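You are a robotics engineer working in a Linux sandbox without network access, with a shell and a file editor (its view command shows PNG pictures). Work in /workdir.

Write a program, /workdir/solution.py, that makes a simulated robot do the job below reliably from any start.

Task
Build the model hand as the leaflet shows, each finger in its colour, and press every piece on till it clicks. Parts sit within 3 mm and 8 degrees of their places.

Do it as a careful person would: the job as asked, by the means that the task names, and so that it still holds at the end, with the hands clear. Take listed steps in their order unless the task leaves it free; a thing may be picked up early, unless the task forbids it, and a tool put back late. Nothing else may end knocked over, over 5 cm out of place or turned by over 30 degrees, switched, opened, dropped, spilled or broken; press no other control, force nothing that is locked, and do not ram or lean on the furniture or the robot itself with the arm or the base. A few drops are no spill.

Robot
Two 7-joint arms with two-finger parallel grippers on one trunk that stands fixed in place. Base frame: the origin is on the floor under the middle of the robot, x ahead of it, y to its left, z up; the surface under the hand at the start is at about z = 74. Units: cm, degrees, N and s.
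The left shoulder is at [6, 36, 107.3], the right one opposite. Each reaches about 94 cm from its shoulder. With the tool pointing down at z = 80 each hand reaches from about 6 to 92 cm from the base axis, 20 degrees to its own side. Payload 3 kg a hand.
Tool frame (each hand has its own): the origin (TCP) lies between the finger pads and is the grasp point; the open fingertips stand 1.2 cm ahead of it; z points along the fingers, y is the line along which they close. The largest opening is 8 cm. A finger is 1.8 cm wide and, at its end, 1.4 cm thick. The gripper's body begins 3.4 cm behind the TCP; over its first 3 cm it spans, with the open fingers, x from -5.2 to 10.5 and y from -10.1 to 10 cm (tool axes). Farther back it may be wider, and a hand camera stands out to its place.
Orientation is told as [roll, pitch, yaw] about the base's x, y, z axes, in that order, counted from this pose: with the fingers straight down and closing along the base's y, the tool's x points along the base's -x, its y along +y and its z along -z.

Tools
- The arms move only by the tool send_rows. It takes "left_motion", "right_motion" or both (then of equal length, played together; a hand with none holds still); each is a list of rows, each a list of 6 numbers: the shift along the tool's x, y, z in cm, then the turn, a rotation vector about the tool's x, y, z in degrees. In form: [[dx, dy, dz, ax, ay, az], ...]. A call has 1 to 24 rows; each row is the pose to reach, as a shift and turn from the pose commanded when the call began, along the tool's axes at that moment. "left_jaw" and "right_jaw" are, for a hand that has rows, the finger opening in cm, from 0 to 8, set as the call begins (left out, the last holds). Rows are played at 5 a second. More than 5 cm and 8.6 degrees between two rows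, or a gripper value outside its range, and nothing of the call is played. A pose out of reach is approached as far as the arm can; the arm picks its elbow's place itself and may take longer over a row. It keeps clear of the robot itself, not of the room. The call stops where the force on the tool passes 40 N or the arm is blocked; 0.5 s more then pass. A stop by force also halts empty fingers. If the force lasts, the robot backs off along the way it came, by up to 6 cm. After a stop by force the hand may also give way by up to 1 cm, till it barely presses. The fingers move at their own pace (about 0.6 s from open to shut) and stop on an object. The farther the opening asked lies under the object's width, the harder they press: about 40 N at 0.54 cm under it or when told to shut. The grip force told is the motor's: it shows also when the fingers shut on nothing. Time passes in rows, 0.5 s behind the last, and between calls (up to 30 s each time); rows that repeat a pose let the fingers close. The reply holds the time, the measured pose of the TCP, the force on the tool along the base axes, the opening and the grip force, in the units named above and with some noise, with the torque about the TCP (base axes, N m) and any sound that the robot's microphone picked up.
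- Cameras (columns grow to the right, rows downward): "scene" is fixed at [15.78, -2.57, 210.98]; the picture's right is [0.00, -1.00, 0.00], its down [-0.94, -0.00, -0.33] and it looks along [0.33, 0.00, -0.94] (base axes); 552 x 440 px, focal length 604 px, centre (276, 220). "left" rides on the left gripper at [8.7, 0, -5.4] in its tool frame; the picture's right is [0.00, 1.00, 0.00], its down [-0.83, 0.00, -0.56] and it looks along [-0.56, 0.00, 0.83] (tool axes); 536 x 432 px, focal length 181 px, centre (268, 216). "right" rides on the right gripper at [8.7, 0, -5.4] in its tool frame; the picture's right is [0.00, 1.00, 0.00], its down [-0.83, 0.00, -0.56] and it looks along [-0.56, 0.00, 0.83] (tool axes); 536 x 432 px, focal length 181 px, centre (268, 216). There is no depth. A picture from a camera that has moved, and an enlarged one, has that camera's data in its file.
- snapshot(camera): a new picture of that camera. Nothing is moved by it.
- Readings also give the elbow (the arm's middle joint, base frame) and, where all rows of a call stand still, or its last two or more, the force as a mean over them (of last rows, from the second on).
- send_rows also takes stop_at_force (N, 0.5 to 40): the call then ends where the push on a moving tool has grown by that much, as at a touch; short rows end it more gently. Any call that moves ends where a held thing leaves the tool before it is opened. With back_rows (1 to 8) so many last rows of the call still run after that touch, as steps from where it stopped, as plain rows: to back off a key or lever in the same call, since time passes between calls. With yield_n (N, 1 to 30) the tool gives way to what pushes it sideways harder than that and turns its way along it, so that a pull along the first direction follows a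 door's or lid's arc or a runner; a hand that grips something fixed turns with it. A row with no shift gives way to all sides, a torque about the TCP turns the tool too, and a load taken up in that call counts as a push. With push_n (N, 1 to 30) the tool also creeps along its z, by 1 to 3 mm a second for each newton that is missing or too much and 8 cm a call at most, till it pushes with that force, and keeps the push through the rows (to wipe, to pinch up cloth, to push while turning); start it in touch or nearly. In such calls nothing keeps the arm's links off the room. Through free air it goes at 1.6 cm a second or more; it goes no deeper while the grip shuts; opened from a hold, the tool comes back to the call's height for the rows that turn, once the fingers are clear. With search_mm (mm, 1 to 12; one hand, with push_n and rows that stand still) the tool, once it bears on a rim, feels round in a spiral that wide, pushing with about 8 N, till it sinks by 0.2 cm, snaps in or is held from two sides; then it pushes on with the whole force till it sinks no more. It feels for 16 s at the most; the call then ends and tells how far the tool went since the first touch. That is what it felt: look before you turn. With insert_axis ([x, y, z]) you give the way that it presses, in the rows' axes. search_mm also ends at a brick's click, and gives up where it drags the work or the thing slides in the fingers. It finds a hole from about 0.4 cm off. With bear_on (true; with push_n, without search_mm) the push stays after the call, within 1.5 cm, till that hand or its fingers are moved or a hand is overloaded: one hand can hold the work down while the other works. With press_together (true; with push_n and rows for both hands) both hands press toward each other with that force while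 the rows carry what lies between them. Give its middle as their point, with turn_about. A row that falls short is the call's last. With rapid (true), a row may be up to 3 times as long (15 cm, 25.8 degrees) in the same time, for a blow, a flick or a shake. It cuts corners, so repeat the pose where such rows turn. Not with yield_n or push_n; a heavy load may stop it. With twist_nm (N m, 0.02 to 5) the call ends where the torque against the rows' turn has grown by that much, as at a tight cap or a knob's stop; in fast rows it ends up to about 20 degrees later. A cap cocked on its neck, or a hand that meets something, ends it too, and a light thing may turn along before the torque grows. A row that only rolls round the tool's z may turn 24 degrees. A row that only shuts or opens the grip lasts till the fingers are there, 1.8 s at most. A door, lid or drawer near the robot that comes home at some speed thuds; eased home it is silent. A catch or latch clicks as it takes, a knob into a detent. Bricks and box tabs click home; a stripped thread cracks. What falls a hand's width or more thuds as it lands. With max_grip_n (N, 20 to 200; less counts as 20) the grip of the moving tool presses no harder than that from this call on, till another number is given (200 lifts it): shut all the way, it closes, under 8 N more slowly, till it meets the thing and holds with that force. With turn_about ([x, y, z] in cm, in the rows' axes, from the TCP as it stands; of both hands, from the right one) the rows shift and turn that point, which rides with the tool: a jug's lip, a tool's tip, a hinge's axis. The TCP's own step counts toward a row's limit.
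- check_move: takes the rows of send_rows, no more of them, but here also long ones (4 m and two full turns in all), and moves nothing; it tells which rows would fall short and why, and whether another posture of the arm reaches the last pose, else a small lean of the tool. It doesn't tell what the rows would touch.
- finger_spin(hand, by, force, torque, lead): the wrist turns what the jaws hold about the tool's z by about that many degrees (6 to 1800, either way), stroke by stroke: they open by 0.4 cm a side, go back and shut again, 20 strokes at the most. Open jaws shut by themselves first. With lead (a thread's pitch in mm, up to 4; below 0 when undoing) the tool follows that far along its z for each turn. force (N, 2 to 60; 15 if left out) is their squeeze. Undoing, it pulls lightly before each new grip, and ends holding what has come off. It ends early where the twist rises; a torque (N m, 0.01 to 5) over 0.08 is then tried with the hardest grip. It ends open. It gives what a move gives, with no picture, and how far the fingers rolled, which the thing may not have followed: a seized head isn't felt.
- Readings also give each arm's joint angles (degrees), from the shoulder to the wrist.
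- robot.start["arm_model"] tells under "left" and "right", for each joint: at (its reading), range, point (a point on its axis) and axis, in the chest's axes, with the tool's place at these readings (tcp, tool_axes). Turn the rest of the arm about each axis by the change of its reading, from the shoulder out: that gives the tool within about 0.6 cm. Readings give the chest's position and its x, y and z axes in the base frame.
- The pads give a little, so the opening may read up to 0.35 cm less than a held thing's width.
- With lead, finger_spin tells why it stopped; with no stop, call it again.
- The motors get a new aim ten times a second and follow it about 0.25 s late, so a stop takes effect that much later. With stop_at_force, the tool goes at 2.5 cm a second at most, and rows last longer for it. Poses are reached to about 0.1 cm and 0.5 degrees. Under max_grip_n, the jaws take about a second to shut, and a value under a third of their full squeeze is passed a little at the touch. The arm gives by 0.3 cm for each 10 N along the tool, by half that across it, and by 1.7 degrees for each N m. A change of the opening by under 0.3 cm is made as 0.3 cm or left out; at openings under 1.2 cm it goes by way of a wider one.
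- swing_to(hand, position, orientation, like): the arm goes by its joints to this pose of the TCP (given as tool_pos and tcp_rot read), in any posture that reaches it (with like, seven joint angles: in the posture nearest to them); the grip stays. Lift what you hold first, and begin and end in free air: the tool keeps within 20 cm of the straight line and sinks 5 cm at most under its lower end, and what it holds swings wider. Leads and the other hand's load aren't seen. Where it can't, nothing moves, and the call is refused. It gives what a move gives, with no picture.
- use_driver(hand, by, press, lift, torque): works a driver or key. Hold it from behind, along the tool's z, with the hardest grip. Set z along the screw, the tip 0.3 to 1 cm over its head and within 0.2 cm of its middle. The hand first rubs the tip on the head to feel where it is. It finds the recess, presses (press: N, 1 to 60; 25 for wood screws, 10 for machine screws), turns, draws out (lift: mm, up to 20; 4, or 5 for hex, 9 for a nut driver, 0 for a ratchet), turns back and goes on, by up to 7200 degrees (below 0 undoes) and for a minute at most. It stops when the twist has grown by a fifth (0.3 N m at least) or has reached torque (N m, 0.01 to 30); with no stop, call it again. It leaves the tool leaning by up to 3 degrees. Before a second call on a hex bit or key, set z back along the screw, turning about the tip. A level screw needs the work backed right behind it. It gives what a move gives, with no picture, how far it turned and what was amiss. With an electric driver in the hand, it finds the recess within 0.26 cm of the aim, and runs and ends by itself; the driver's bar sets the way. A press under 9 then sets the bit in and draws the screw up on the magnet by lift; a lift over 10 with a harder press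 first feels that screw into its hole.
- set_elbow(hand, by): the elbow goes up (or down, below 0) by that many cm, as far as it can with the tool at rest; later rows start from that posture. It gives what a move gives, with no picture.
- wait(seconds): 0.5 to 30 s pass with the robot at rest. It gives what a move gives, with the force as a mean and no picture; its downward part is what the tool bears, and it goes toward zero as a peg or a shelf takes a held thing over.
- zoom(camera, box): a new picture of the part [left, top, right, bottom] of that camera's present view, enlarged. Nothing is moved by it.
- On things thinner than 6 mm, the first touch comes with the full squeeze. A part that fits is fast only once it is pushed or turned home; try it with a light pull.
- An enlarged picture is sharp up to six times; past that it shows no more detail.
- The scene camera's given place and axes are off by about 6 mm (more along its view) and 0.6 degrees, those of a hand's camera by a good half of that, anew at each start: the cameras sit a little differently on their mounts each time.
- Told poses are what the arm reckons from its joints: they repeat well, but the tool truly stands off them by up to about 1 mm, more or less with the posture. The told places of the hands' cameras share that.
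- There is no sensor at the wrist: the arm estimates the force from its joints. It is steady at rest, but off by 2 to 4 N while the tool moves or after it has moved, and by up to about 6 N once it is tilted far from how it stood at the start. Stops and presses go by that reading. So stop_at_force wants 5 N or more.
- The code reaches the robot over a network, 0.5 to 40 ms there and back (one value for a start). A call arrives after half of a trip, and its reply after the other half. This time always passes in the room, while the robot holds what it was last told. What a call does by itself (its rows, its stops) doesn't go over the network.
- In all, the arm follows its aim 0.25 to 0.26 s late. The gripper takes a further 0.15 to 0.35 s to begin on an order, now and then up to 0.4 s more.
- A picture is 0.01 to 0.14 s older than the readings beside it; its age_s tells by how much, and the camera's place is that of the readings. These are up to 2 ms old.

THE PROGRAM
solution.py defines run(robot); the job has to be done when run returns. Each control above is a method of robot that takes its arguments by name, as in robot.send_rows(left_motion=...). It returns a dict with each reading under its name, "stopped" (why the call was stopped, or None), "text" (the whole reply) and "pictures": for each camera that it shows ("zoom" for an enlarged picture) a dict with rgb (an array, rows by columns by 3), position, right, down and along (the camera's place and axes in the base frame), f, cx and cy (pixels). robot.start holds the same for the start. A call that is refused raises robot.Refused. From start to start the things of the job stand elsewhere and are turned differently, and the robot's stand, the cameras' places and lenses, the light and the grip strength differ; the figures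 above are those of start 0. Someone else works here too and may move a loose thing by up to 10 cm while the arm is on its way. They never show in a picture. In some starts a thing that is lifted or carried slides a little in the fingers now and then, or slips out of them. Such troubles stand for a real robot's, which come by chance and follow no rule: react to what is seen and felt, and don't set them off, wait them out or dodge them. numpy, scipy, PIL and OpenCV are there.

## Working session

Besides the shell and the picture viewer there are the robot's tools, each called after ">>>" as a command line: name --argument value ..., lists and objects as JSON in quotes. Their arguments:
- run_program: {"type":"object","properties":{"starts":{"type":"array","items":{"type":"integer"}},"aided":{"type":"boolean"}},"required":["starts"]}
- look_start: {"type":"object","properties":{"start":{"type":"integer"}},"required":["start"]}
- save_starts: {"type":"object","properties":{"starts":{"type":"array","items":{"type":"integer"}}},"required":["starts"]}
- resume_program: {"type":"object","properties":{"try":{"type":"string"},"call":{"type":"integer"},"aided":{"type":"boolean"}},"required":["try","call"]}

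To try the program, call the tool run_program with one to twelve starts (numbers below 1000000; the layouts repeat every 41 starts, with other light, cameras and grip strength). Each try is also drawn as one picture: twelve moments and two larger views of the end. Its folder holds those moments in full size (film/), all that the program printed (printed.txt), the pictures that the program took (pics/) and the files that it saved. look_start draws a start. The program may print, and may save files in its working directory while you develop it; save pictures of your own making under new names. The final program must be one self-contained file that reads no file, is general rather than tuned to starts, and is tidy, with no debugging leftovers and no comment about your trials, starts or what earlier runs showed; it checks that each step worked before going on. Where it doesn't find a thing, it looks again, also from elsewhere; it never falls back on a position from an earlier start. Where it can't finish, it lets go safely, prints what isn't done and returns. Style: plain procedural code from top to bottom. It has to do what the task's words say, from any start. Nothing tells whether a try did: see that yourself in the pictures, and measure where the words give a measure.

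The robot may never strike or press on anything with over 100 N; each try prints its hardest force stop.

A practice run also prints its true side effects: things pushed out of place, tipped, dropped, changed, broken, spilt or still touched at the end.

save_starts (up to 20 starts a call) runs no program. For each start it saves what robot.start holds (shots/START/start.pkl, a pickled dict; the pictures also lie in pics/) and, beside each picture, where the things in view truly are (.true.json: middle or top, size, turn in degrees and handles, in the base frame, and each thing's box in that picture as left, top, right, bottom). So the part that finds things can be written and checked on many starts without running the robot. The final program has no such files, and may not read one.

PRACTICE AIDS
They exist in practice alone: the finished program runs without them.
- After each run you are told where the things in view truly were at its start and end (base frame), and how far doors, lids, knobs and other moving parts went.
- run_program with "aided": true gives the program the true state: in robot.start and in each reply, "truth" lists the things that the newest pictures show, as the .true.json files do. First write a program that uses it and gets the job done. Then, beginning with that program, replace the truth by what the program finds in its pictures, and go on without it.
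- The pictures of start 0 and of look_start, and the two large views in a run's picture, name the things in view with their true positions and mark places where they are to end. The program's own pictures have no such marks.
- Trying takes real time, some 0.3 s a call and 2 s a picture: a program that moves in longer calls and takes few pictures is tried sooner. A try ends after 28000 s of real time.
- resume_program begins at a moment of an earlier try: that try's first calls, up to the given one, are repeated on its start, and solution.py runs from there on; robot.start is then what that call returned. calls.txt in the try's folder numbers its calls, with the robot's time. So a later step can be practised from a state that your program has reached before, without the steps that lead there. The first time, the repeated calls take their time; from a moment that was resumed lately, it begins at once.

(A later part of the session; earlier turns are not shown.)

>>> run_program --starts '[431,435,436,438,439,442,444,445,446,448,449,450]'

```text
start 431: the program ran to its end; ended at 1362 s after 996 calls; force stops 1, the hardest at 40 N; side effects: model palm rest was pushed out of place; picture: runs/043_start431/film.png
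truly, at the start (base frame, cm): wrist stand middle [67.5, -2.9, 77.8], turned -93.0 degrees; printed palm middle [88.3, -16.4, 75.6], turned -19.0 degrees; red knuckle joint middle [67.4, 10.4, 75.0], turned -44.0 degrees; red finger tip middle [80.0, 6.9, 74.9], turned -139.0 degrees; orange knuckle joint middle [82.4, 17.1, 74.9], turned -35.0 degrees; orange finger joint middle [54.4, 3.3, 74.9], turned -24.0 degrees; orange finger tip middle [78.3, 34.9, 74.8], turned 77.0 degrees; yellow knuckle joint middle [74.4, -13.7, 75.0], turned 46.0 degrees; yellow finger joint middle [56.7, 7.2, 74.9], turned -28.0 degrees; yellow finger tip middle [76.6, -32.5, 74.8], turned 123.0 degrees; green knuckle joint middle [76.5, -1.5, 74.9], turned 2.0 degrees; green finger joint middle [81.7, -5.2, 74.9], turned 129.0 degrees; green finger tip middle [58.8, 28.7, 74.8], turned -141.0 degrees; blue knuckle joint middle [67.9, -35.6, 74.9], turned -151.0 degrees; blue finger joint middle [57.7, -9.6, 74.8], turned 104.0 degrees; blue finger tip middle [76.4, -8.7, 74.7], turned -55.0 degrees
truly, at the end (base frame, cm): wrist stand middle [39.0, 0.0, 77.8], turned 0.0 degrees; printed palm middle [37.3, 0.0, 85.0], turned -1.0 degrees; red knuckle joint middle [32.2, 0.1, 85.8], turned 68.0 degrees; red finger tip middle [32.2, 0.1, 88.3], turned 74.0 degrees; orange knuckle joint middle [35.5, 0.0, 90.8], turned -57.0 degrees; orange finger joint middle [35.5, 0.0, 93.7], turned 115.0 degrees; orange finger tip middle [35.4, -0.1, 95.6], turned 130.0 degrees; yellow knuckle joint middle [37.8, 0.1, 91.3], turned 147.0 degrees; yellow finger joint middle [37.8, 0.1, 94.6], turned -70.0 degrees; yellow finger tip middle [37.8, 0.2, 96.7], turned 144.0 degrees; green knuckle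 joint middle [40.1, 0.0, 90.8], turned -107.0 degrees; green finger joint middle [40.1, 0.0, 93.9], turned -107.0 degrees; green finger tip middle [40.1, 0.0, 95.8], turned -75.0 degrees; blue knuckle joint middle [42.4, 0.0, 89.8], turned -66.0 degrees; blue finger joint middle [42.4, 0.0, 92.3], turned -108.0 degrees; blue finger tip middle [42.4, 0.0, 93.9], turned -99.0 degrees
palm: the fingers met something on the way down
palm: the fingers met something on the way down
yellow tip: it slipped out of the fingers
The model hand is built.

start 435: the program ran to its end; ended at 1129 s after 846 calls; force stops 0; side effects: none; picture: runs/043_start435/film.png
truly, at the start (base frame, cm): wrist stand middle [52.6, -11.6, 77.8], turned -105.0 degrees; printed palm middle [69.0, -15.4, 75.2], turned 38.0 degrees; red knuckle joint middle [74.1, 26.2, 75.0], turned 112.0 degrees; red finger tip middle [49.0, 12.5, 74.9], turned 97.0 degrees; orange knuckle joint middle [46.7, 1.8, 74.9], turned 95.0 degrees; orange finger joint middle [55.7, -34.8, 74.9], turned 31.0 degrees; orange finger tip middle [55.9, 29.4, 74.8], turned 127.0 degrees; yellow knuckle joint middle [76.7, -3.0, 74.9], turned 61.0 degrees; yellow finger joint middle [74.7, 19.0, 74.9], turned -167.0 degrees; yellow finger tip middle [43.2, -39.4, 74.8], turned -104.0 degrees; green knuckle joint middle [64.2, -29.0, 75.8], turned 96.0 degrees; green finger joint middle [72.2, 10.8, 74.9], turned 122.0 degrees; green finger tip middle [52.7, 21.8, 74.8], turned -38.0 degrees; blue knuckle joint middle [62.9, -34.9, 75.8], turned 140.0 degrees; blue finger joint middle [83.3, -34.0, 74.8], turned -92.0 degrees; blue finger tip middle [66.0, 13.1, 75.6], turned 159.0 degrees
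truly, at the end (base frame, cm): wrist stand middle [47.8, -10.1, 77.8], turned 1.0 degrees; printed palm middle [46.1, -10.1, 85.0], turned 0.0 degrees; red knuckle joint middle [41.0, -10.1, 85.8], turned 96.0 degrees; red finger tip middle [41.0, -10.1, 88.3], turned 73.0 degrees; orange knuckle joint middle [44.3, -10.1, 90.8], turned -100.0 degrees; orange finger joint middle [44.2, -10.1, 93.7], turned -56.0 degrees; orange finger tip middle [44.2, -10.1, 95.6], turned 108.0 degrees; yellow knuckle joint middle [46.6, -10.1, 91.3], turned -91.0 degrees; yellow finger joint middle [46.6, -10.1, 94.6], turned -13.0 degrees; yellow finger tip middle [46.6, -10.1, 96.7], turned -67.0 degrees; green knuckle joint middle [48.9, -10.1, 90.8], turned -57.0 degrees; green finger joint middle [49.0, -10.1, 93.9], turned 164.0 degrees; green finger tip middle [49.0, -10.1, 95.8], turned -84.0 degrees; blue knuckle joint middle [51.2, -10.1, 89.8], turned -88.0 degrees; blue finger joint middle [51.2, -10.1, 92.3], turned -90.0 degrees; blue finger tip middle [51.2, -10.1, 93.9], turned -106.0 degrees
yellow knuckle: the fingers shut without it
yellow middle: it slipped out of the fingers
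The model hand is built.

start 436: the program ran to its end; ended at 4 s after 2 calls; force stops 0; side effects: none; picture: runs/043_start436/film.png
truly, at the start (base frame, cm): wrist stand middle [45.2, 13.7, 77.8], turned -96.0 degrees; printed palm middle [78.5, -33.2, 75.2], turned -107.0 degrees; red knuckle joint middle [77.6, 7.5, 75.0], turned 158.0 degrees; red finger tip middle [71.5, 36.5, 74.9], turned -131.0 degrees; orange knuckle joint middle [76.7, 23.6, 74.9], turned -28.0 degrees; orange finger joint middle [69.7, 3.2, 74.9], turned 106.0 degrees; orange finger tip middle [73.3, 33.1, 74.8], turned 54.0 degrees; yellow knuckle joint middle [40.8, -25.8, 74.9], turned -25.0 degrees; yellow finger joint middle [52.9, -4.1, 74.9], turned 134.0 degrees; yellow finger tip middle [66.5, -18.0, 75.7], turned -12.0 degrees; green knuckle joint middle [65.9, -36.9, 74.9], turned -176.0 degrees; green finger joint middle [51.5, 31.4, 74.9], turned -74.0 degrees; green finger tip middle [57.6, 13.8, 75.7], turned -164.0 degrees; blue knuckle joint middle [50.2, -14.8, 74.9], turned -122.0 degrees; blue finger joint middle [54.4, -11.4, 74.8], turned -114.0 degrees; blue finger tip middle [73.6, 16.0, 74.7], turned 19.0 degrees
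truly, at the end (base frame, cm): wrist stand middle [45.2, 13.7, 77.8], turned -96.0 degrees; printed palm middle [78.5, -33.2, 75.2], turned -107.0 degrees; red knuckle joint middle [77.6, 7.5, 75.0], turned 158.0 degrees; red finger tip middle [71.5, 36.5, 74.9], turned -131.0 degrees; orange knuckle joint middle [76.7, 23.6, 74.9], turned -28.0 degrees; orange finger joint middle [69.7, 3.2, 74.9], turned 106.0 degrees; orange finger tip middle [73.3, 33.1, 74.8], turned 54.0 degrees; yellow knuckle joint middle [40.8, -25.8, 74.9], turned -25.0 degrees; yellow finger joint middle [52.9, -4.1, 74.9], turned 134.0 degrees; yellow finger tip middle [66.5, -18.0, 75.7], turned -12.0 degrees; green knuckle joint middle [65.9, -36.9, 74.9], turned -176.0 degrees; green finger joint middle [51.5, 31.4, 74.9], turned -74.0 degrees; green finger tip middle [57.6, 13.8, 75.7], turned -164.0 degrees; blue knuckle joint middle [50.2, -14.8, 74.9], turned -122.0 degrees; blue finger joint middle [54.4, -11.4, 74.8], turned -114.0 degrees; blue finger tip middle [73.6, 16.0, 74.7], turned 19.0 degrees
stand: no way there for the left hand
stand: no way there for the left hand
stand: no way there for the left hand
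stand: no way there for the left hand
stand: no way there for the left hand
stand: no way there for the left hand
stand: no way there for the left hand
left hand: no way there for the left hand
Not done: stand, palm, red knuckle, red tip, orange knuckle, yellow knuckle, green knuckle, blue knuckle, orange middle, yellow middle, green middle, blue middle, orange tip, yellow tip, green tip, blue tip, last check

start 438: the program ran to its end; ended at 1139 s after 821 calls; force stops 1, the hardest at 40 N; side effects: none; picture: runs/043_start438/film.png
truly, at the start (base frame, cm): wrist stand middle [68.1, -17.6, 77.8], turned 169.0 degrees; printed palm middle [88.9, -30.8, 75.5], turned 62.0 degrees; red knuckle joint middle [77.7, -5.8, 75.0], turned -157.0 degrees; red finger tip middle [59.9, 28.2, 74.9], turned 11.0 degrees; orange knuckle joint middle [50.2, 5.9, 74.9], turned 178.0 degrees; orange finger joint middle [81.4, -17.7, 74.9], turned 78.0 degrees; orange finger tip middle [73.2, 15.0, 75.7], turned -23.0 degrees; yellow knuckle joint middle [53.5, -21.1, 74.9], turned 44.0 degrees; yellow finger joint middle [62.4, -0.7, 74.9], turned 16.0 degrees; yellow finger tip middle [80.9, -42.4, 74.8], turned -19.0 degrees; green knuckle joint middle [68.0, -4.0, 74.9], turned 132.0 degrees; green finger joint middle [76.6, -1.0, 74.9], turned 126.0 degrees; green finger tip middle [80.0, 20.9, 74.8], turned 104.0 degrees; blue knuckle joint middle [61.7, -47.0, 74.9], turned 69.0 degrees; blue finger joint middle [54.8, -14.1, 74.8], turned -94.0 degrees; blue finger tip middle [66.8, 29.5, 74.7], turned 38.0 degrees
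truly, at the end (base frame, cm): wrist stand middle [39.8, -8.0, 77.8], turned 0.0 degrees; printed palm middle [38.1, -8.0, 85.0], turned 0.0 degrees; red knuckle joint middle [33.0, -8.0, 85.8], turned 106.0 degrees; red finger tip middle [33.0, -8.0, 88.3], turned 115.0 degrees; orange knuckle joint middle [36.4, -8.0, 90.8], turned -110.0 degrees; orange finger joint middle [36.4, -8.0, 93.7], turned 61.0 degrees; orange finger tip middle [36.4, -8.0, 95.6], turned 80.0 degrees; yellow knuckle joint middle [38.7, -8.0, 91.3], turned -101.0 degrees; yellow finger joint middle [38.7, -7.9, 94.6], turned -103.0 degrees; yellow finger tip middle [38.7, -7.9, 96.7], turned -106.0 degrees; green knuckle joint middle [41.0, -8.0, 90.8], turned -71.0 degrees; green finger joint middle [41.0, -8.0, 93.9], turned -143.0 degrees; green finger tip middle [41.1, -8.0, 95.8], turned -80.0 degrees; blue knuckle joint middle [43.3, -8.0, 89.8], turned -90.0 degrees; blue finger joint middle [43.3, -8.0, 92.3], turned -155.0 degrees; blue finger tip middle [43.3, -8.0, 93.9], turned -75.0 degrees
palm: it slipped out of the fingers
blue middle: it slipped out of the fingers
The model hand is built.

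start 439: the program ran to its end; ended at 101 s after 84 calls; force stops 1, the hardest at 40 N; side effects: model foot is still touched; picture: runs/043_start439/film.png
truly, at the start (base frame, cm): wrist stand middle [67.9, -6.3, 77.8], turned 91.0 degrees; printed palm middle [81.6, -14.3, 75.2], turned 102.0 degrees; red knuckle joint middle [54.8, 8.7, 75.0], turned -101.0 degrees; red finger tip middle [52.4, -13.8, 74.9], turned 116.0 degrees; orange knuckle joint middle [49.9, -5.2, 74.9], turned 71.0 degrees; orange finger joint middle [75.5, -34.1, 74.9], turned 120.0 degrees; orange finger tip middle [80.6, 2.4, 74.8], turned -103.0 degrees; yellow knuckle joint middle [47.9, -39.7, 74.9], turned 16.0 degrees; yellow finger joint middle [75.7, 15.8, 74.9], turned -176.0 degrees; yellow finger tip middle [60.6, -20.3, 74.8], turned -154.0 degrees; green knuckle joint middle [92.4, -35.3, 74.9], turned 149.0 degrees; green finger joint middle [57.3, -2.6, 74.9], turned 73.0 degrees; green finger tip middle [66.1, 27.2, 74.8], turned 58.0 degrees; blue knuckle joint middle [77.3, -5.4, 74.9], turned -41.0 degrees; blue finger joint middle [69.4, -47.3, 74.8], turned -18.0 degrees; blue finger tip middle [48.8, 16.8, 74.7], turned 161.0 degrees
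truly, at the end (base frame, cm): wrist stand middle [54.3, -34.5, 103.3], turned 111.0 degrees; printed palm middle [81.6, -14.3, 75.2], turned 102.0 degrees; red knuckle joint middle [54.8, 8.7, 75.0], turned -101.0 degrees; red finger tip middle [45.5, -18.3, 74.9], turned -26.0 degrees; orange knuckle joint middle [49.9, -5.2, 74.9], turned 71.0 degrees; orange finger joint middle [75.5, -34.1, 74.9], turned 120.0 degrees; orange finger tip middle [80.6, 2.4, 74.8], turned -103.0 degrees; yellow knuckle joint middle [47.9, -39.7, 74.9], turned 16.0 degrees; yellow finger joint middle [75.7, 15.8, 74.9], turned -176.0 degrees; yellow finger tip middle [60.6, -20.3, 74.8], turned -154.0 degrees; green knuckle joint middle [92.4, -35.3, 74.9], turned 149.0 degrees; green finger joint middle [56.5, -2.8, 74.9], turned 32.0 degrees; green finger tip middle [66.1, 27.2, 74.8], turned 58.0 degrees; blue knuckle joint middle [77.3, -5.4, 74.9], turned -41.0 degrees; blue finger joint middle [69.4, -47.3, 74.8], turned -18.0 degrees; blue finger tip middle [48.8, 16.8, 74.7], turned 161.0 degrees
stand: the right hand didn't get there: stopped in row 4 (right hand): the held thing left the tool; the commanded pose is now the measured one
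stand: the right hand didn't get there: stopped in row 2 (right hand): the force on the tool passed its limit at 40 N (the readings are from after the stop); the commanded pose is now the measured one
stand: something is in the way where it should be put down
stand: something is in the way where it should be put down
stand: something is in the way where it should be put down
stand: something is in the way where it should be put down
stand: something is in the way where it should be put down
right hand: something is in the way where it should be put down
Not done: stand, palm, red knuckle, red tip, orange knuckle, yellow knuckle, green knuckle, blue knuckle, orange middle, yellow middle, green middle, blue middle, orange tip, yellow tip, green tip, blue tip, last check

start 442: the program ran to its end; ended at 987 s after 705 calls; force stops 0; side effects: none; picture: runs/043_start442/film.png
truly, at the start (base frame, cm): wrist stand middle [69.3, -2.7, 77.8], turned 34.0 degrees; printed palm middle [83.3, -36.0, 75.2], turned 12.0 degrees; red knuckle joint middle [57.7, 9.5, 75.0], turned -98.0 degrees; red finger tip middle [81.9, -9.2, 74.9], turned -4.0 degrees; orange knuckle joint middle [55.8, 26.9, 74.9], turned -94.0 degrees; orange finger joint middle [55.5, -24.3, 74.9], turned -37.0 degrees; orange finger tip middle [56.9, -9.1, 74.8], turned 85.0 degrees; yellow knuckle joint middle [69.8, -34.8, 75.8], turned 78.0 degrees; yellow finger joint middle [77.5, 8.1, 74.9], turned -40.0 degrees; yellow finger tip middle [77.3, -15.6, 74.8], turned 138.0 degrees; green knuckle joint middle [56.5, -17.5, 74.9], turned -45.0 degrees; green finger joint middle [70.8, 13.3, 75.8], turned 104.0 degrees; green finger tip middle [54.0, -0.7, 74.8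], turned -180.0 degrees; blue knuckle joint middle [61.4, -35.6, 75.8], turned -4.0 degrees; blue finger joint middle [72.1, -14.3, 74.8], turned -73.0 degrees; blue finger tip middle [69.0, 19.4, 75.6], turned 140.0 degrees
truly, at the end (base frame, cm): wrist stand middle [39.2, 0.0, 77.8], turned 0.0 degrees; printed palm middle [37.5, 0.0, 85.0], turned 0.0 degrees; red knuckle joint middle [32.4, 0.1, 85.8], turned 18.0 degrees; red finger tip middle [32.4, 0.1, 88.3], turned -145.0 degrees; orange knuckle joint middle [35.7, 0.1, 90.8], turned -54.0 degrees; orange finger joint middle [35.7, 0.1, 93.7], turned 72.0 degrees; orange finger tip middle [35.8, 0.1, 95.6], turned 57.0 degrees; yellow knuckle joint middle [38.0, 0.1, 91.3], turned -71.0 degrees; yellow finger joint middle [38.0, 0.1, 94.6], turned -76.0 degrees; yellow finger tip middle [38.1, 0.1, 96.7], turned -109.0 degrees; green knuckle joint middle [40.3, 0.0, 90.8], turned -71.0 degrees; green finger joint middle [40.3, 0.0, 93.9], turned -40.0 degrees; green finger tip middle [40.4, 0.0, 95.8], turned -79.0 degrees; blue knuckle joint middle [42.6, 0.0, 89.8], turned -103.0 degrees; blue finger joint middle [42.6, 0.0, 92.3], turned -95.0 degrees; blue finger tip middle [42.6, 0.0, 93.9], turned -82.0 degrees
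red knuckle: it is not where it was seen
The model hand is built.

start 444: the program ran to its end; ended at 1026 s after 716 calls; force stops 0; side effects: none; picture: runs/043_start444/film.png
truly, at the start (base frame, cm): wrist stand middle [74.3, -12.0, 77.8], turned 102.0 degrees; printed palm middle [62.1, -10.4, 75.2], turned 94.0 degrees; red knuckle joint middle [69.1, 34.4, 75.1], turned 66.0 degrees; red finger tip middle [80.0, 19.7, 74.9], turned -39.0 degrees; orange knuckle joint middle [56.9, 1.1, 74.9], turned -166.0 degrees; orange finger joint middle [66.5, -23.0, 74.9], turned -160.0 degrees; orange finger tip middle [49.0, 13.8, 74.8], turned 168.0 degrees; yellow knuckle joint middle [62.9, 2.9, 74.9], turned -73.0 degrees; yellow finger joint middle [76.0, 2.8, 74.9], turned 116.0 degrees; yellow finger tip middle [55.7, -35.6, 74.8], turned -60.0 degrees; green knuckle joint middle [77.4, -40.5, 75.0], turned -19.0 degrees; green finger joint middle [83.5, -18.1, 74.9], turned 33.0 degrees; green finger tip middle [55.3, 11.2, 74.8], turned 83.0 degrees; blue knuckle joint middle [73.8, -30.9, 74.9], turned -138.0 degrees; blue finger joint middle [83.8, -39.2, 74.8], turned 162.0 degrees; blue finger tip middle [62.0, 24.0, 74.7], turned -39.0 degrees
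truly, at the end (base frame, cm): wrist stand middle [40.9, -0.1, 77.8], turned -1.0 degrees; printed palm middle [39.2, -0.1, 85.0], turned -1.0 degrees; red knuckle joint middle [34.1, 0.0, 85.8], turned 114.0 degrees; red finger tip middle [34.1, 0.0, 88.3], turned 112.0 degrees; orange knuckle joint middle [37.5, 0.0, 90.8], turned -116.0 degrees; orange finger joint middle [37.5, 0.0, 93.7], turned 53.0 degrees; orange finger tip middle [37.5, 0.0, 95.6], turned 141.0 degrees; yellow knuckle joint middle [39.8, 0.0, 91.3], turned -76.0 degrees; yellow finger joint middle [39.8, 0.0, 94.6], turned -73.0 degrees; yellow finger tip middle [39.8, 0.0, 96.7], turned -106.0 degrees; green knuckle joint middle [42.1, -0.1, 90.8], turned -171.0 degrees; green finger joint middle [42.1, -0.1, 93.9], turned -105.0 degrees; green finger tip middle [42.2, -0.1, 95.8], turned -81.0 degrees; blue knuckle joint middle [44.4, -0.1, 89.8], turned -59.0 degrees; blue finger joint middle [44.4, -0.1, 92.3], turned -95.0 degrees; blue finger tip middle [44.4, 0.0, 93.9], turned 132.0 degrees
The model hand is built.

start 445: the program ran to its end; ended at 974 s after 706 calls; force stops 0; side effects: none; picture: runs/043_start445/film.png
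truly, at the start (base frame, cm): wrist stand middle [63.3, 1.4, 77.8], turned -172.0 degrees; printed palm middle [81.6, -31.8, 75.2], turned 39.0 degrees; red knuckle joint middle [57.0, 15.0, 75.0], turned 64.0 degrees; red finger tip middle [79.0, 29.1, 74.9], turned -132.0 degrees; orange knuckle joint middle [49.1, 30.1, 74.9], turned 130.0 degrees; orange finger joint middle [65.1, -30.3, 74.9], turned 138.0 degrees; orange finger tip middle [50.1, 23.5, 74.8], turned 167.0 degrees; yellow knuckle joint middle [78.9, 2.4, 74.9], turned -76.0 degrees; yellow finger joint middle [68.4, 46.1, 74.9], turned 150.0 degrees; yellow finger tip middle [79.6, -4.3, 74.8], turned -107.0 degrees; green knuckle joint middle [49.3, -10.8, 74.9], turned 91.0 degrees; green finger joint middle [58.5, 21.4, 74.9], turned -164.0 degrees; green finger tip middle [81.2, 20.3, 74.8], turned 62.0 degrees; blue knuckle joint middle [75.1, -15.6, 74.9], turned 163.0 degrees; blue finger joint middle [75.0, -2.0, 74.8], turned -110.0 degrees; blue finger tip middle [71.4, 34.8, 75.6], turned -93.0 degrees
truly, at the end (base frame, cm): wrist stand middle [47.9, 2.1, 77.8], turned 0.0 degrees; printed palm middle [46.2, 2.1, 85.0], turned 0.0 degrees; red knuckle joint middle [41.2, 2.1, 85.8], turned 97.0 degrees; red finger tip middle [41.2, 2.1, 88.3], turned 65.0 degrees; orange knuckle joint middle [44.5, 2.1, 90.8], turned -82.0 degrees; orange finger joint middle [44.5, 2.0, 93.7], turned -93.0 degrees; orange finger tip middle [44.5, 2.0, 95.6], turned -88.0 degrees; yellow knuckle joint middle [46.8, 2.1, 91.3], turned -89.0 degrees; yellow finger joint middle [46.8, 2.1, 94.6], turned -88.0 degrees; yellow finger tip middle [46.8, 2.1, 96.7], turned -87.0 degrees; green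 knuckle joint middle [49.1, 2.1, 90.8], turned -87.0 degrees; green finger joint middle [49.1, 2.1, 93.9], turned -87.0 degrees; green finger tip middle [49.1, 2.1, 95.8], turned -87.0 degrees; blue knuckle joint middle [51.4, 2.1, 89.8], turned -104.0 degrees; blue finger joint middle [51.4, 2.1, 92.3], turned -90.0 degrees; blue finger tip middle [51.4, 2.1, 93.9], turned -90.0 degrees
stand: the fingers shut without it
The model hand is built.

start 446: the program ran to its end; ended at 1173 s after 825 calls; force stops 0; side effects: none; picture: runs/043_start446/film.png
truly, at the start (base frame, cm): wrist stand middle [52.8, -14.5, 77.8], turned 83.0 degrees; printed palm middle [92.3, -21.3, 78.7], turned 83.0 degrees; red knuckle joint middle [55.7, 17.9, 75.1], turned -170.0 degrees; red finger tip middle [68.4, -18.0, 74.9], turned -101.0 degrees; orange knuckle joint middle [55.8, 30.8, 74.9], turned 161.0 degrees; orange finger joint middle [64.3, 0.3, 74.9], turned 42.0 degrees; orange finger tip middle [52.7, 17.0, 74.8], turned -9.0 degrees; yellow knuckle joint middle [70.4, -49.0, 74.9], turned 179.0 degrees; yellow finger joint middle [74.2, -14.6, 74.9], turned 156.0 degrees; yellow finger tip middle [41.7, -23.5, 74.8], turned -103.0 degrees; green knuckle joint middle [81.5, -17.6, 74.9], turned 118.0 degrees; green finger joint middle [66.1, 4.6, 75.8], turned 40.0 degrees; green finger tip middle [46.3, 3.9, 74.8], turned 2.0 degrees; blue knuckle joint middle [58.7, -41.7, 75.9], turned -81.0 degrees; blue finger joint middle [54.6, 3.9, 74.8], turned 95.0 degrees; blue finger tip middle [46.5, 17.9, 74.7], turned 151.0 degrees
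truly, at the end (base frame, cm): wrist stand middle [47.8, -10.0, 77.8], turned -1.0 degrees; printed palm middle [46.1, -10.0, 85.0], turned -1.0 degrees; red knuckle joint middle [41.0, -9.9, 85.8], turned -17.0 degrees; red finger tip middle [41.0, -10.0, 88.3], turned 56.0 degrees; orange knuckle joint middle [44.3, -10.0, 90.8], turned -64.0 degrees; orange finger joint middle [44.3, -10.0, 93.7], turned 90.0 degrees; orange finger tip middle [44.3, -10.1, 95.6], turned -87.0 degrees; yellow knuckle joint middle [46.6, -10.0, 91.3], turned -93.0 degrees; yellow finger joint middle [46.6, -10.0, 94.6], turned -93.0 degrees; yellow finger tip middle [46.6, -10.0, 96.7], turned -93.0 degrees; green knuckle joint middle [48.9, -10.0, 90.8], turned -90.0 degrees; green finger joint middle [48.9, -10.0, 93.9], turned -91.0 degrees; green finger tip middle [48.9, -10.0, 95.8], turned -92.0 degrees; blue knuckle joint middle [51.2, -10.1, 89.8], turned -86.0 degrees; blue finger joint middle [51.2, -10.1, 92.3], turned -93.0 degrees; blue finger tip middle [51.3, -10.1, 93.9], turned -88.0 degrees
green knuckle: the fingers shut without it
The model hand is built.

start 448: the program ran to its end; ended at 1044 s after 767 calls; force stops 0; side effects: none; picture: runs/043_start448/film.png
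truly, at the start (base frame, cm): wrist stand middle [56.1, -5.8, 77.8], turned 87.0 degrees; printed palm middle [65.7, -19.8, 75.2], turned 3.0 degrees; red knuckle joint middle [64.5, 29.1, 75.0], turned -50.0 degrees; red finger tip middle [76.9, -21.5, 74.9], turned -74.0 degrees; orange knuckle joint middle [66.6, -0.9, 74.9], turned -122.0 degrees; orange finger joint middle [77.9, -5.4, 74.9], turned -153.0 degrees; orange finger tip middle [59.2, 20.6, 75.7], turned 54.0 degrees; yellow knuckle joint middle [43.8, -9.1, 74.9], turned -141.0 degrees; yellow finger joint middle [64.1, -3.0, 74.9], turned -90.0 degrees; yellow finger tip middle [73.3, -11.2, 74.8], turned -68.0 degrees; green knuckle joint middle [47.3, -29.9, 74.9], turned 50.0 degrees; green finger joint middle [72.1, 10.9, 74.9], turned 3.0 degrees; green finger tip middle [49.8, 24.2, 74.8], turned -54.0 degrees; blue knuckle joint middle [74.7, -39.2, 74.9], turned 174.0 degrees; blue finger joint middle [68.6, -38.7, 74.8], turned 162.0 degrees; blue finger tip middle [75.4, 24.3, 74.7], turned -49.0 degrees
truly, at the end (base frame, cm): wrist stand middle [47.9, 4.0, 77.8], turned 0.0 degrees; printed palm middle [46.2, 4.0, 85.0], turned 0.0 degrees; red knuckle joint middle [41.1, 4.0, 85.8], turned 92.0 degrees; red finger tip middle [41.1, 4.0, 88.3], turned 53.0 degrees; orange knuckle joint middle [44.5, 4.0, 90.8], turned 119.0 degrees; orange finger joint middle [44.5, 4.1, 93.7], turned 126.0 degrees; orange finger tip middle [59.2, 20.6, 75.7], turned 54.0 degrees; yellow knuckle joint middle [48.5, -16.1, 75.0], turned 20.0 degrees; yellow finger joint middle [47.4, -12.9, 74.9], turned 16.0 degrees; yellow finger tip middle [73.3, -11.2, 74.8], turned -68.0 degrees; green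 knuckle joint middle [49.1, 4.0, 90.8], turned -91.0 degrees; green finger joint middle [49.1, 3.9, 93.9], turned -91.0 degrees; green finger tip middle [49.8, 24.2, 74.8], turned -54.0 degrees; blue knuckle joint middle [51.4, 4.0, 89.8], turned -95.0 degrees; blue finger joint middle [51.9, -17.1, 74.8], turned -13.0 degrees; blue finger tip middle [75.4, 24.3, 74.7], turned -49.0 degrees
blue middle: the fingers met something on the way down
blue middle: the fingers met something on the way down
blue middle: the fingers met something on the way down
blue middle: the fingers met something on the way down
blue middle: the fingers met something on the way down
blue middle: the fingers met something on the way down
blue middle: the fingers met something on the way down
Not done: blue middle, orange tip, yellow tip, green tip, blue tip, last check

start 449: the program ran to its end; ended at 917 s after 701 calls; force stops 0; side effects: none; picture: runs/043_start449/film.png
truly, at the start (base frame, cm): wrist stand middle [50.0, -8.1, 77.8], turned 136.0 degrees; printed palm middle [86.1, -29.7, 75.2], turned -50.0 degrees; red knuckle joint middle [66.8, 28.2, 75.0], turned 95.0 degrees; red finger tip middle [66.1, -4.0, 74.9], turned 111.0 degrees; orange knuckle joint middle [71.8, 3.3, 74.9], turned 50.0 degrees; orange finger joint middle [65.8, -45.0, 74.9], turned 72.0 degrees; orange finger tip middle [55.7, -19.1, 74.8], turned 52.0 degrees; yellow knuckle joint middle [53.6, -37.6, 75.5], turned 65.0 degrees; yellow finger joint middle [77.7, -3.3, 74.9], turned -69.0 degrees; yellow finger tip middle [73.1, -17.6, 74.8], turned 125.0 degrees; green knuckle joint middle [68.5, -31.7, 74.9], turned 8.0 degrees; green finger joint middle [72.0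, 16.6, 74.9], turned -101.0 degrees; green finger tip middle [76.2, 9.4, 74.8], turned -36.0 degrees; blue knuckle joint middle [49.9, -26.1, 74.9], turned 102.0 degrees; blue finger joint middle [68.0, -38.0, 74.9], turned -128.0 degrees; blue finger tip middle [53.7, 0.6, 74.7], turned 22.0 degrees
truly, at the end (base frame, cm): wrist stand middle [39.0, -0.1, 77.8], turned 0.0 degrees; printed palm middle [37.3, -0.1, 85.0], turned 0.0 degrees; red knuckle joint middle [32.2, -0.2, 85.8], turned -106.0 degrees; red finger tip middle [32.2, -0.2, 88.3], turned 41.0 degrees; orange knuckle joint middle [35.6, -0.1, 90.8], turned 53.0 degrees; orange finger joint middle [35.6, -0.1, 93.7], turned 51.0 degrees; orange finger tip middle [35.6, 0.0, 95.6], turned 49.0 degrees; yellow knuckle joint middle [37.9, -0.1, 91.3], turned -105.0 degrees; yellow finger joint middle [37.9, -0.1, 94.6], turned -70.0 degrees; yellow finger tip middle [37.9, -0.1, 96.7], turned -110.0 degrees; green knuckle joint middle [40.2, -0.1, 90.8], turned -107.0 degrees; green finger joint middle [40.2, -0.1, 93.9], turned -73.0 degrees; green finger tip middle [40.2, -0.1, 95.8], turned -76.0 degrees; blue knuckle joint middle [42.5, -0.1, 89.8], turned -105.0 degrees; blue finger joint middle [42.5, -0.1, 92.3], turned 114.0 degrees; blue finger tip middle [42.5, -0.1, 93.9], turned 76.0 degrees
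red knuckle: it is not where it was seen
The model hand is built.

start 450: the program ran to its end; ended at 1016 s after 736 calls; force stops 0; side effects: none; picture: runs/043_start450/film.png
truly, at the start (base frame, cm): wrist stand middle [65.5, -10.0, 77.8], turned -90.0 degrees; printed palm middle [62.6, -51.2, 75.2], turned -154.0 degrees; red knuckle joint middle [54.2, 2.2, 75.0], turned 119.0 degrees; red finger tip middle [71.5, 21.6, 75.8], turned -77.0 degrees; orange knuckle joint middle [53.9, 14.5, 74.9], turned -76.0 degrees; orange finger joint middle [56.3, -35.3, 74.9], turned 178.0 degrees; orange finger tip middle [82.3, 4.1, 74.8], turned -179.0 degrees; yellow knuckle joint middle [79.9, -11.5, 74.9], turned -89.0 degrees; yellow finger joint middle [68.5, 25.0, 75.8], turned 43.0 degrees; yellow finger tip middle [55.4, -14.2, 74.8], turned -163.0 degrees; green knuckle joint middle [81.4, -39.0, 74.9], turned -78.0 degrees; green finger joint middle [73.1, -4.6, 74.9], turned 71.0 degrees; green finger tip middle [58.4, 3.6, 74.8], turned 111.0 degrees; blue knuckle joint middle [56.1, -23.4, 74.9], turned -70.0 degrees; blue finger joint middle [57.0, -44.8, 74.8], turned 96.0 degrees; blue finger tip middle [80.4, -3.9, 74.7], turned 10.0 degrees
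truly, at the end (base frame, cm): wrist stand middle [39.3, -0.1, 77.8], turned 0.0 degrees; printed palm middle [37.6, -0.1, 85.0], turned 0.0 degrees; red knuckle joint middle [32.5, -0.1, 85.8], turned -71.0 degrees; red finger tip middle [32.5, -0.1, 88.3], turned 72.0 degrees; orange knuckle joint middle [35.8, -0.1, 90.8], turned -65.0 degrees; orange finger joint middle [35.8, -0.1, 93.7], turned 62.0 degrees; orange finger tip middle [35.8, -0.1, 95.6], turned 167.0 degrees; yellow knuckle joint middle [38.1, -0.1, 91.3], turned -107.0 degrees; yellow finger joint middle [38.1, -0.1, 94.6], turned -33.0 degrees; yellow finger tip middle [38.1, -0.1, 96.7], turned -105.0 degrees; green knuckle joint middle [40.4, -0.1, 90.8], turned -99.0 degrees; green finger joint middle [40.4, -0.2, 93.9], turned -110.0 degrees; green finger tip middle [40.4, -0.2, 95.8], turned -78.0 degrees; blue knuckle joint middle [42.7, -0.1, 89.8], turned -103.0 degrees; blue finger joint middle [42.7, -0.2, 92.3], turned -96.0 degrees; blue finger tip middle [42.7, -0.2, 93.9], turned -141.0 degrees
red knuckle: it is not where it was seen
The model hand is built.
```

```bash
cd /workdir; cat runs/043_start436/calls.txt | cut -c1-300; echo; cat runs/043_start439/calls.txt | cut -c1-200 | sed -n 25,90p; ls runs/043_start448 runs/043_start448/film
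```

```text
1 0.1 s check_move
2 3.8 s send_rows

25 23.6 s zoom
26 45.6 s check_move
27 49.7 s send_rows
28 49.7 s zoom
29 49.8 s check_move
30 50.9 s send_rows
31 51.0 s zoom
32 52.2 s send_rows
33 52.3 s check_move
34 53.4 s send_rows
35 54.3 s send_rows
36 56.7 s send_rows
37 58.3 s send_rows
38 59.2 s send_rows
39 60.7 s send_rows
40 60.8 s check_move
41 61.8 s send_rows
42 65.3 s send_rows
43 66.2 s send_rows
44 67.1 s send_rows
45 68.0 s send_rows
46 68.1 s check_move
47 69.0 s send_rows
48 69.9 s send_rows
49 70.9 s send_rows
50 71.8 s send_rows
51 72.8 s send_rows
52 73.7 s send_rows
53 73.8 s check_move
54 74.7 s send_rows
55 75.6 s send_rows
56 76.6 s send_rows
57 77.6 s send_rows
58 78.7 s send_rows
59 79.6 s send_rows
60 79.7 s check_move
61 80.8 s send_rows
62 81.7 s send_rows
63 82.6 s send_rows
64 83.7 s send_rows
65 84.6 s send_rows
66 84.6 s check_move
67 85.6 s send_rows
68 86.6 s send_rows
69 87.6 s send_rows
70 88.5 s send_rows
71 88.6 s check_move
72 89.5 s send_rows
73 90.4 s send_rows
74 91.4 s send_rows
75 92.5 s send_rows
76 93.4 s send_rows
77 93.4 s check_move
78 94.4 s send_rows
79 95.3 s send_rows
80 96.3 s send_rows
81 97.3 s send_rows
82 98.3 s send_rows
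83 98.3 s check_move
84 101.5 s send_rows
runs/043_start448:
calls.txt
film
film.png
pics
printed.txt
solution.py

runs/043_start448/film:
00_0s.png
01_54s.png
02_90s.png
03_127s.png
04_184s.png
05_262s.png
06_327s.png
07_453s.png
08_622s.png
09_812s.png
10_903s.png
11_1044s.png
```

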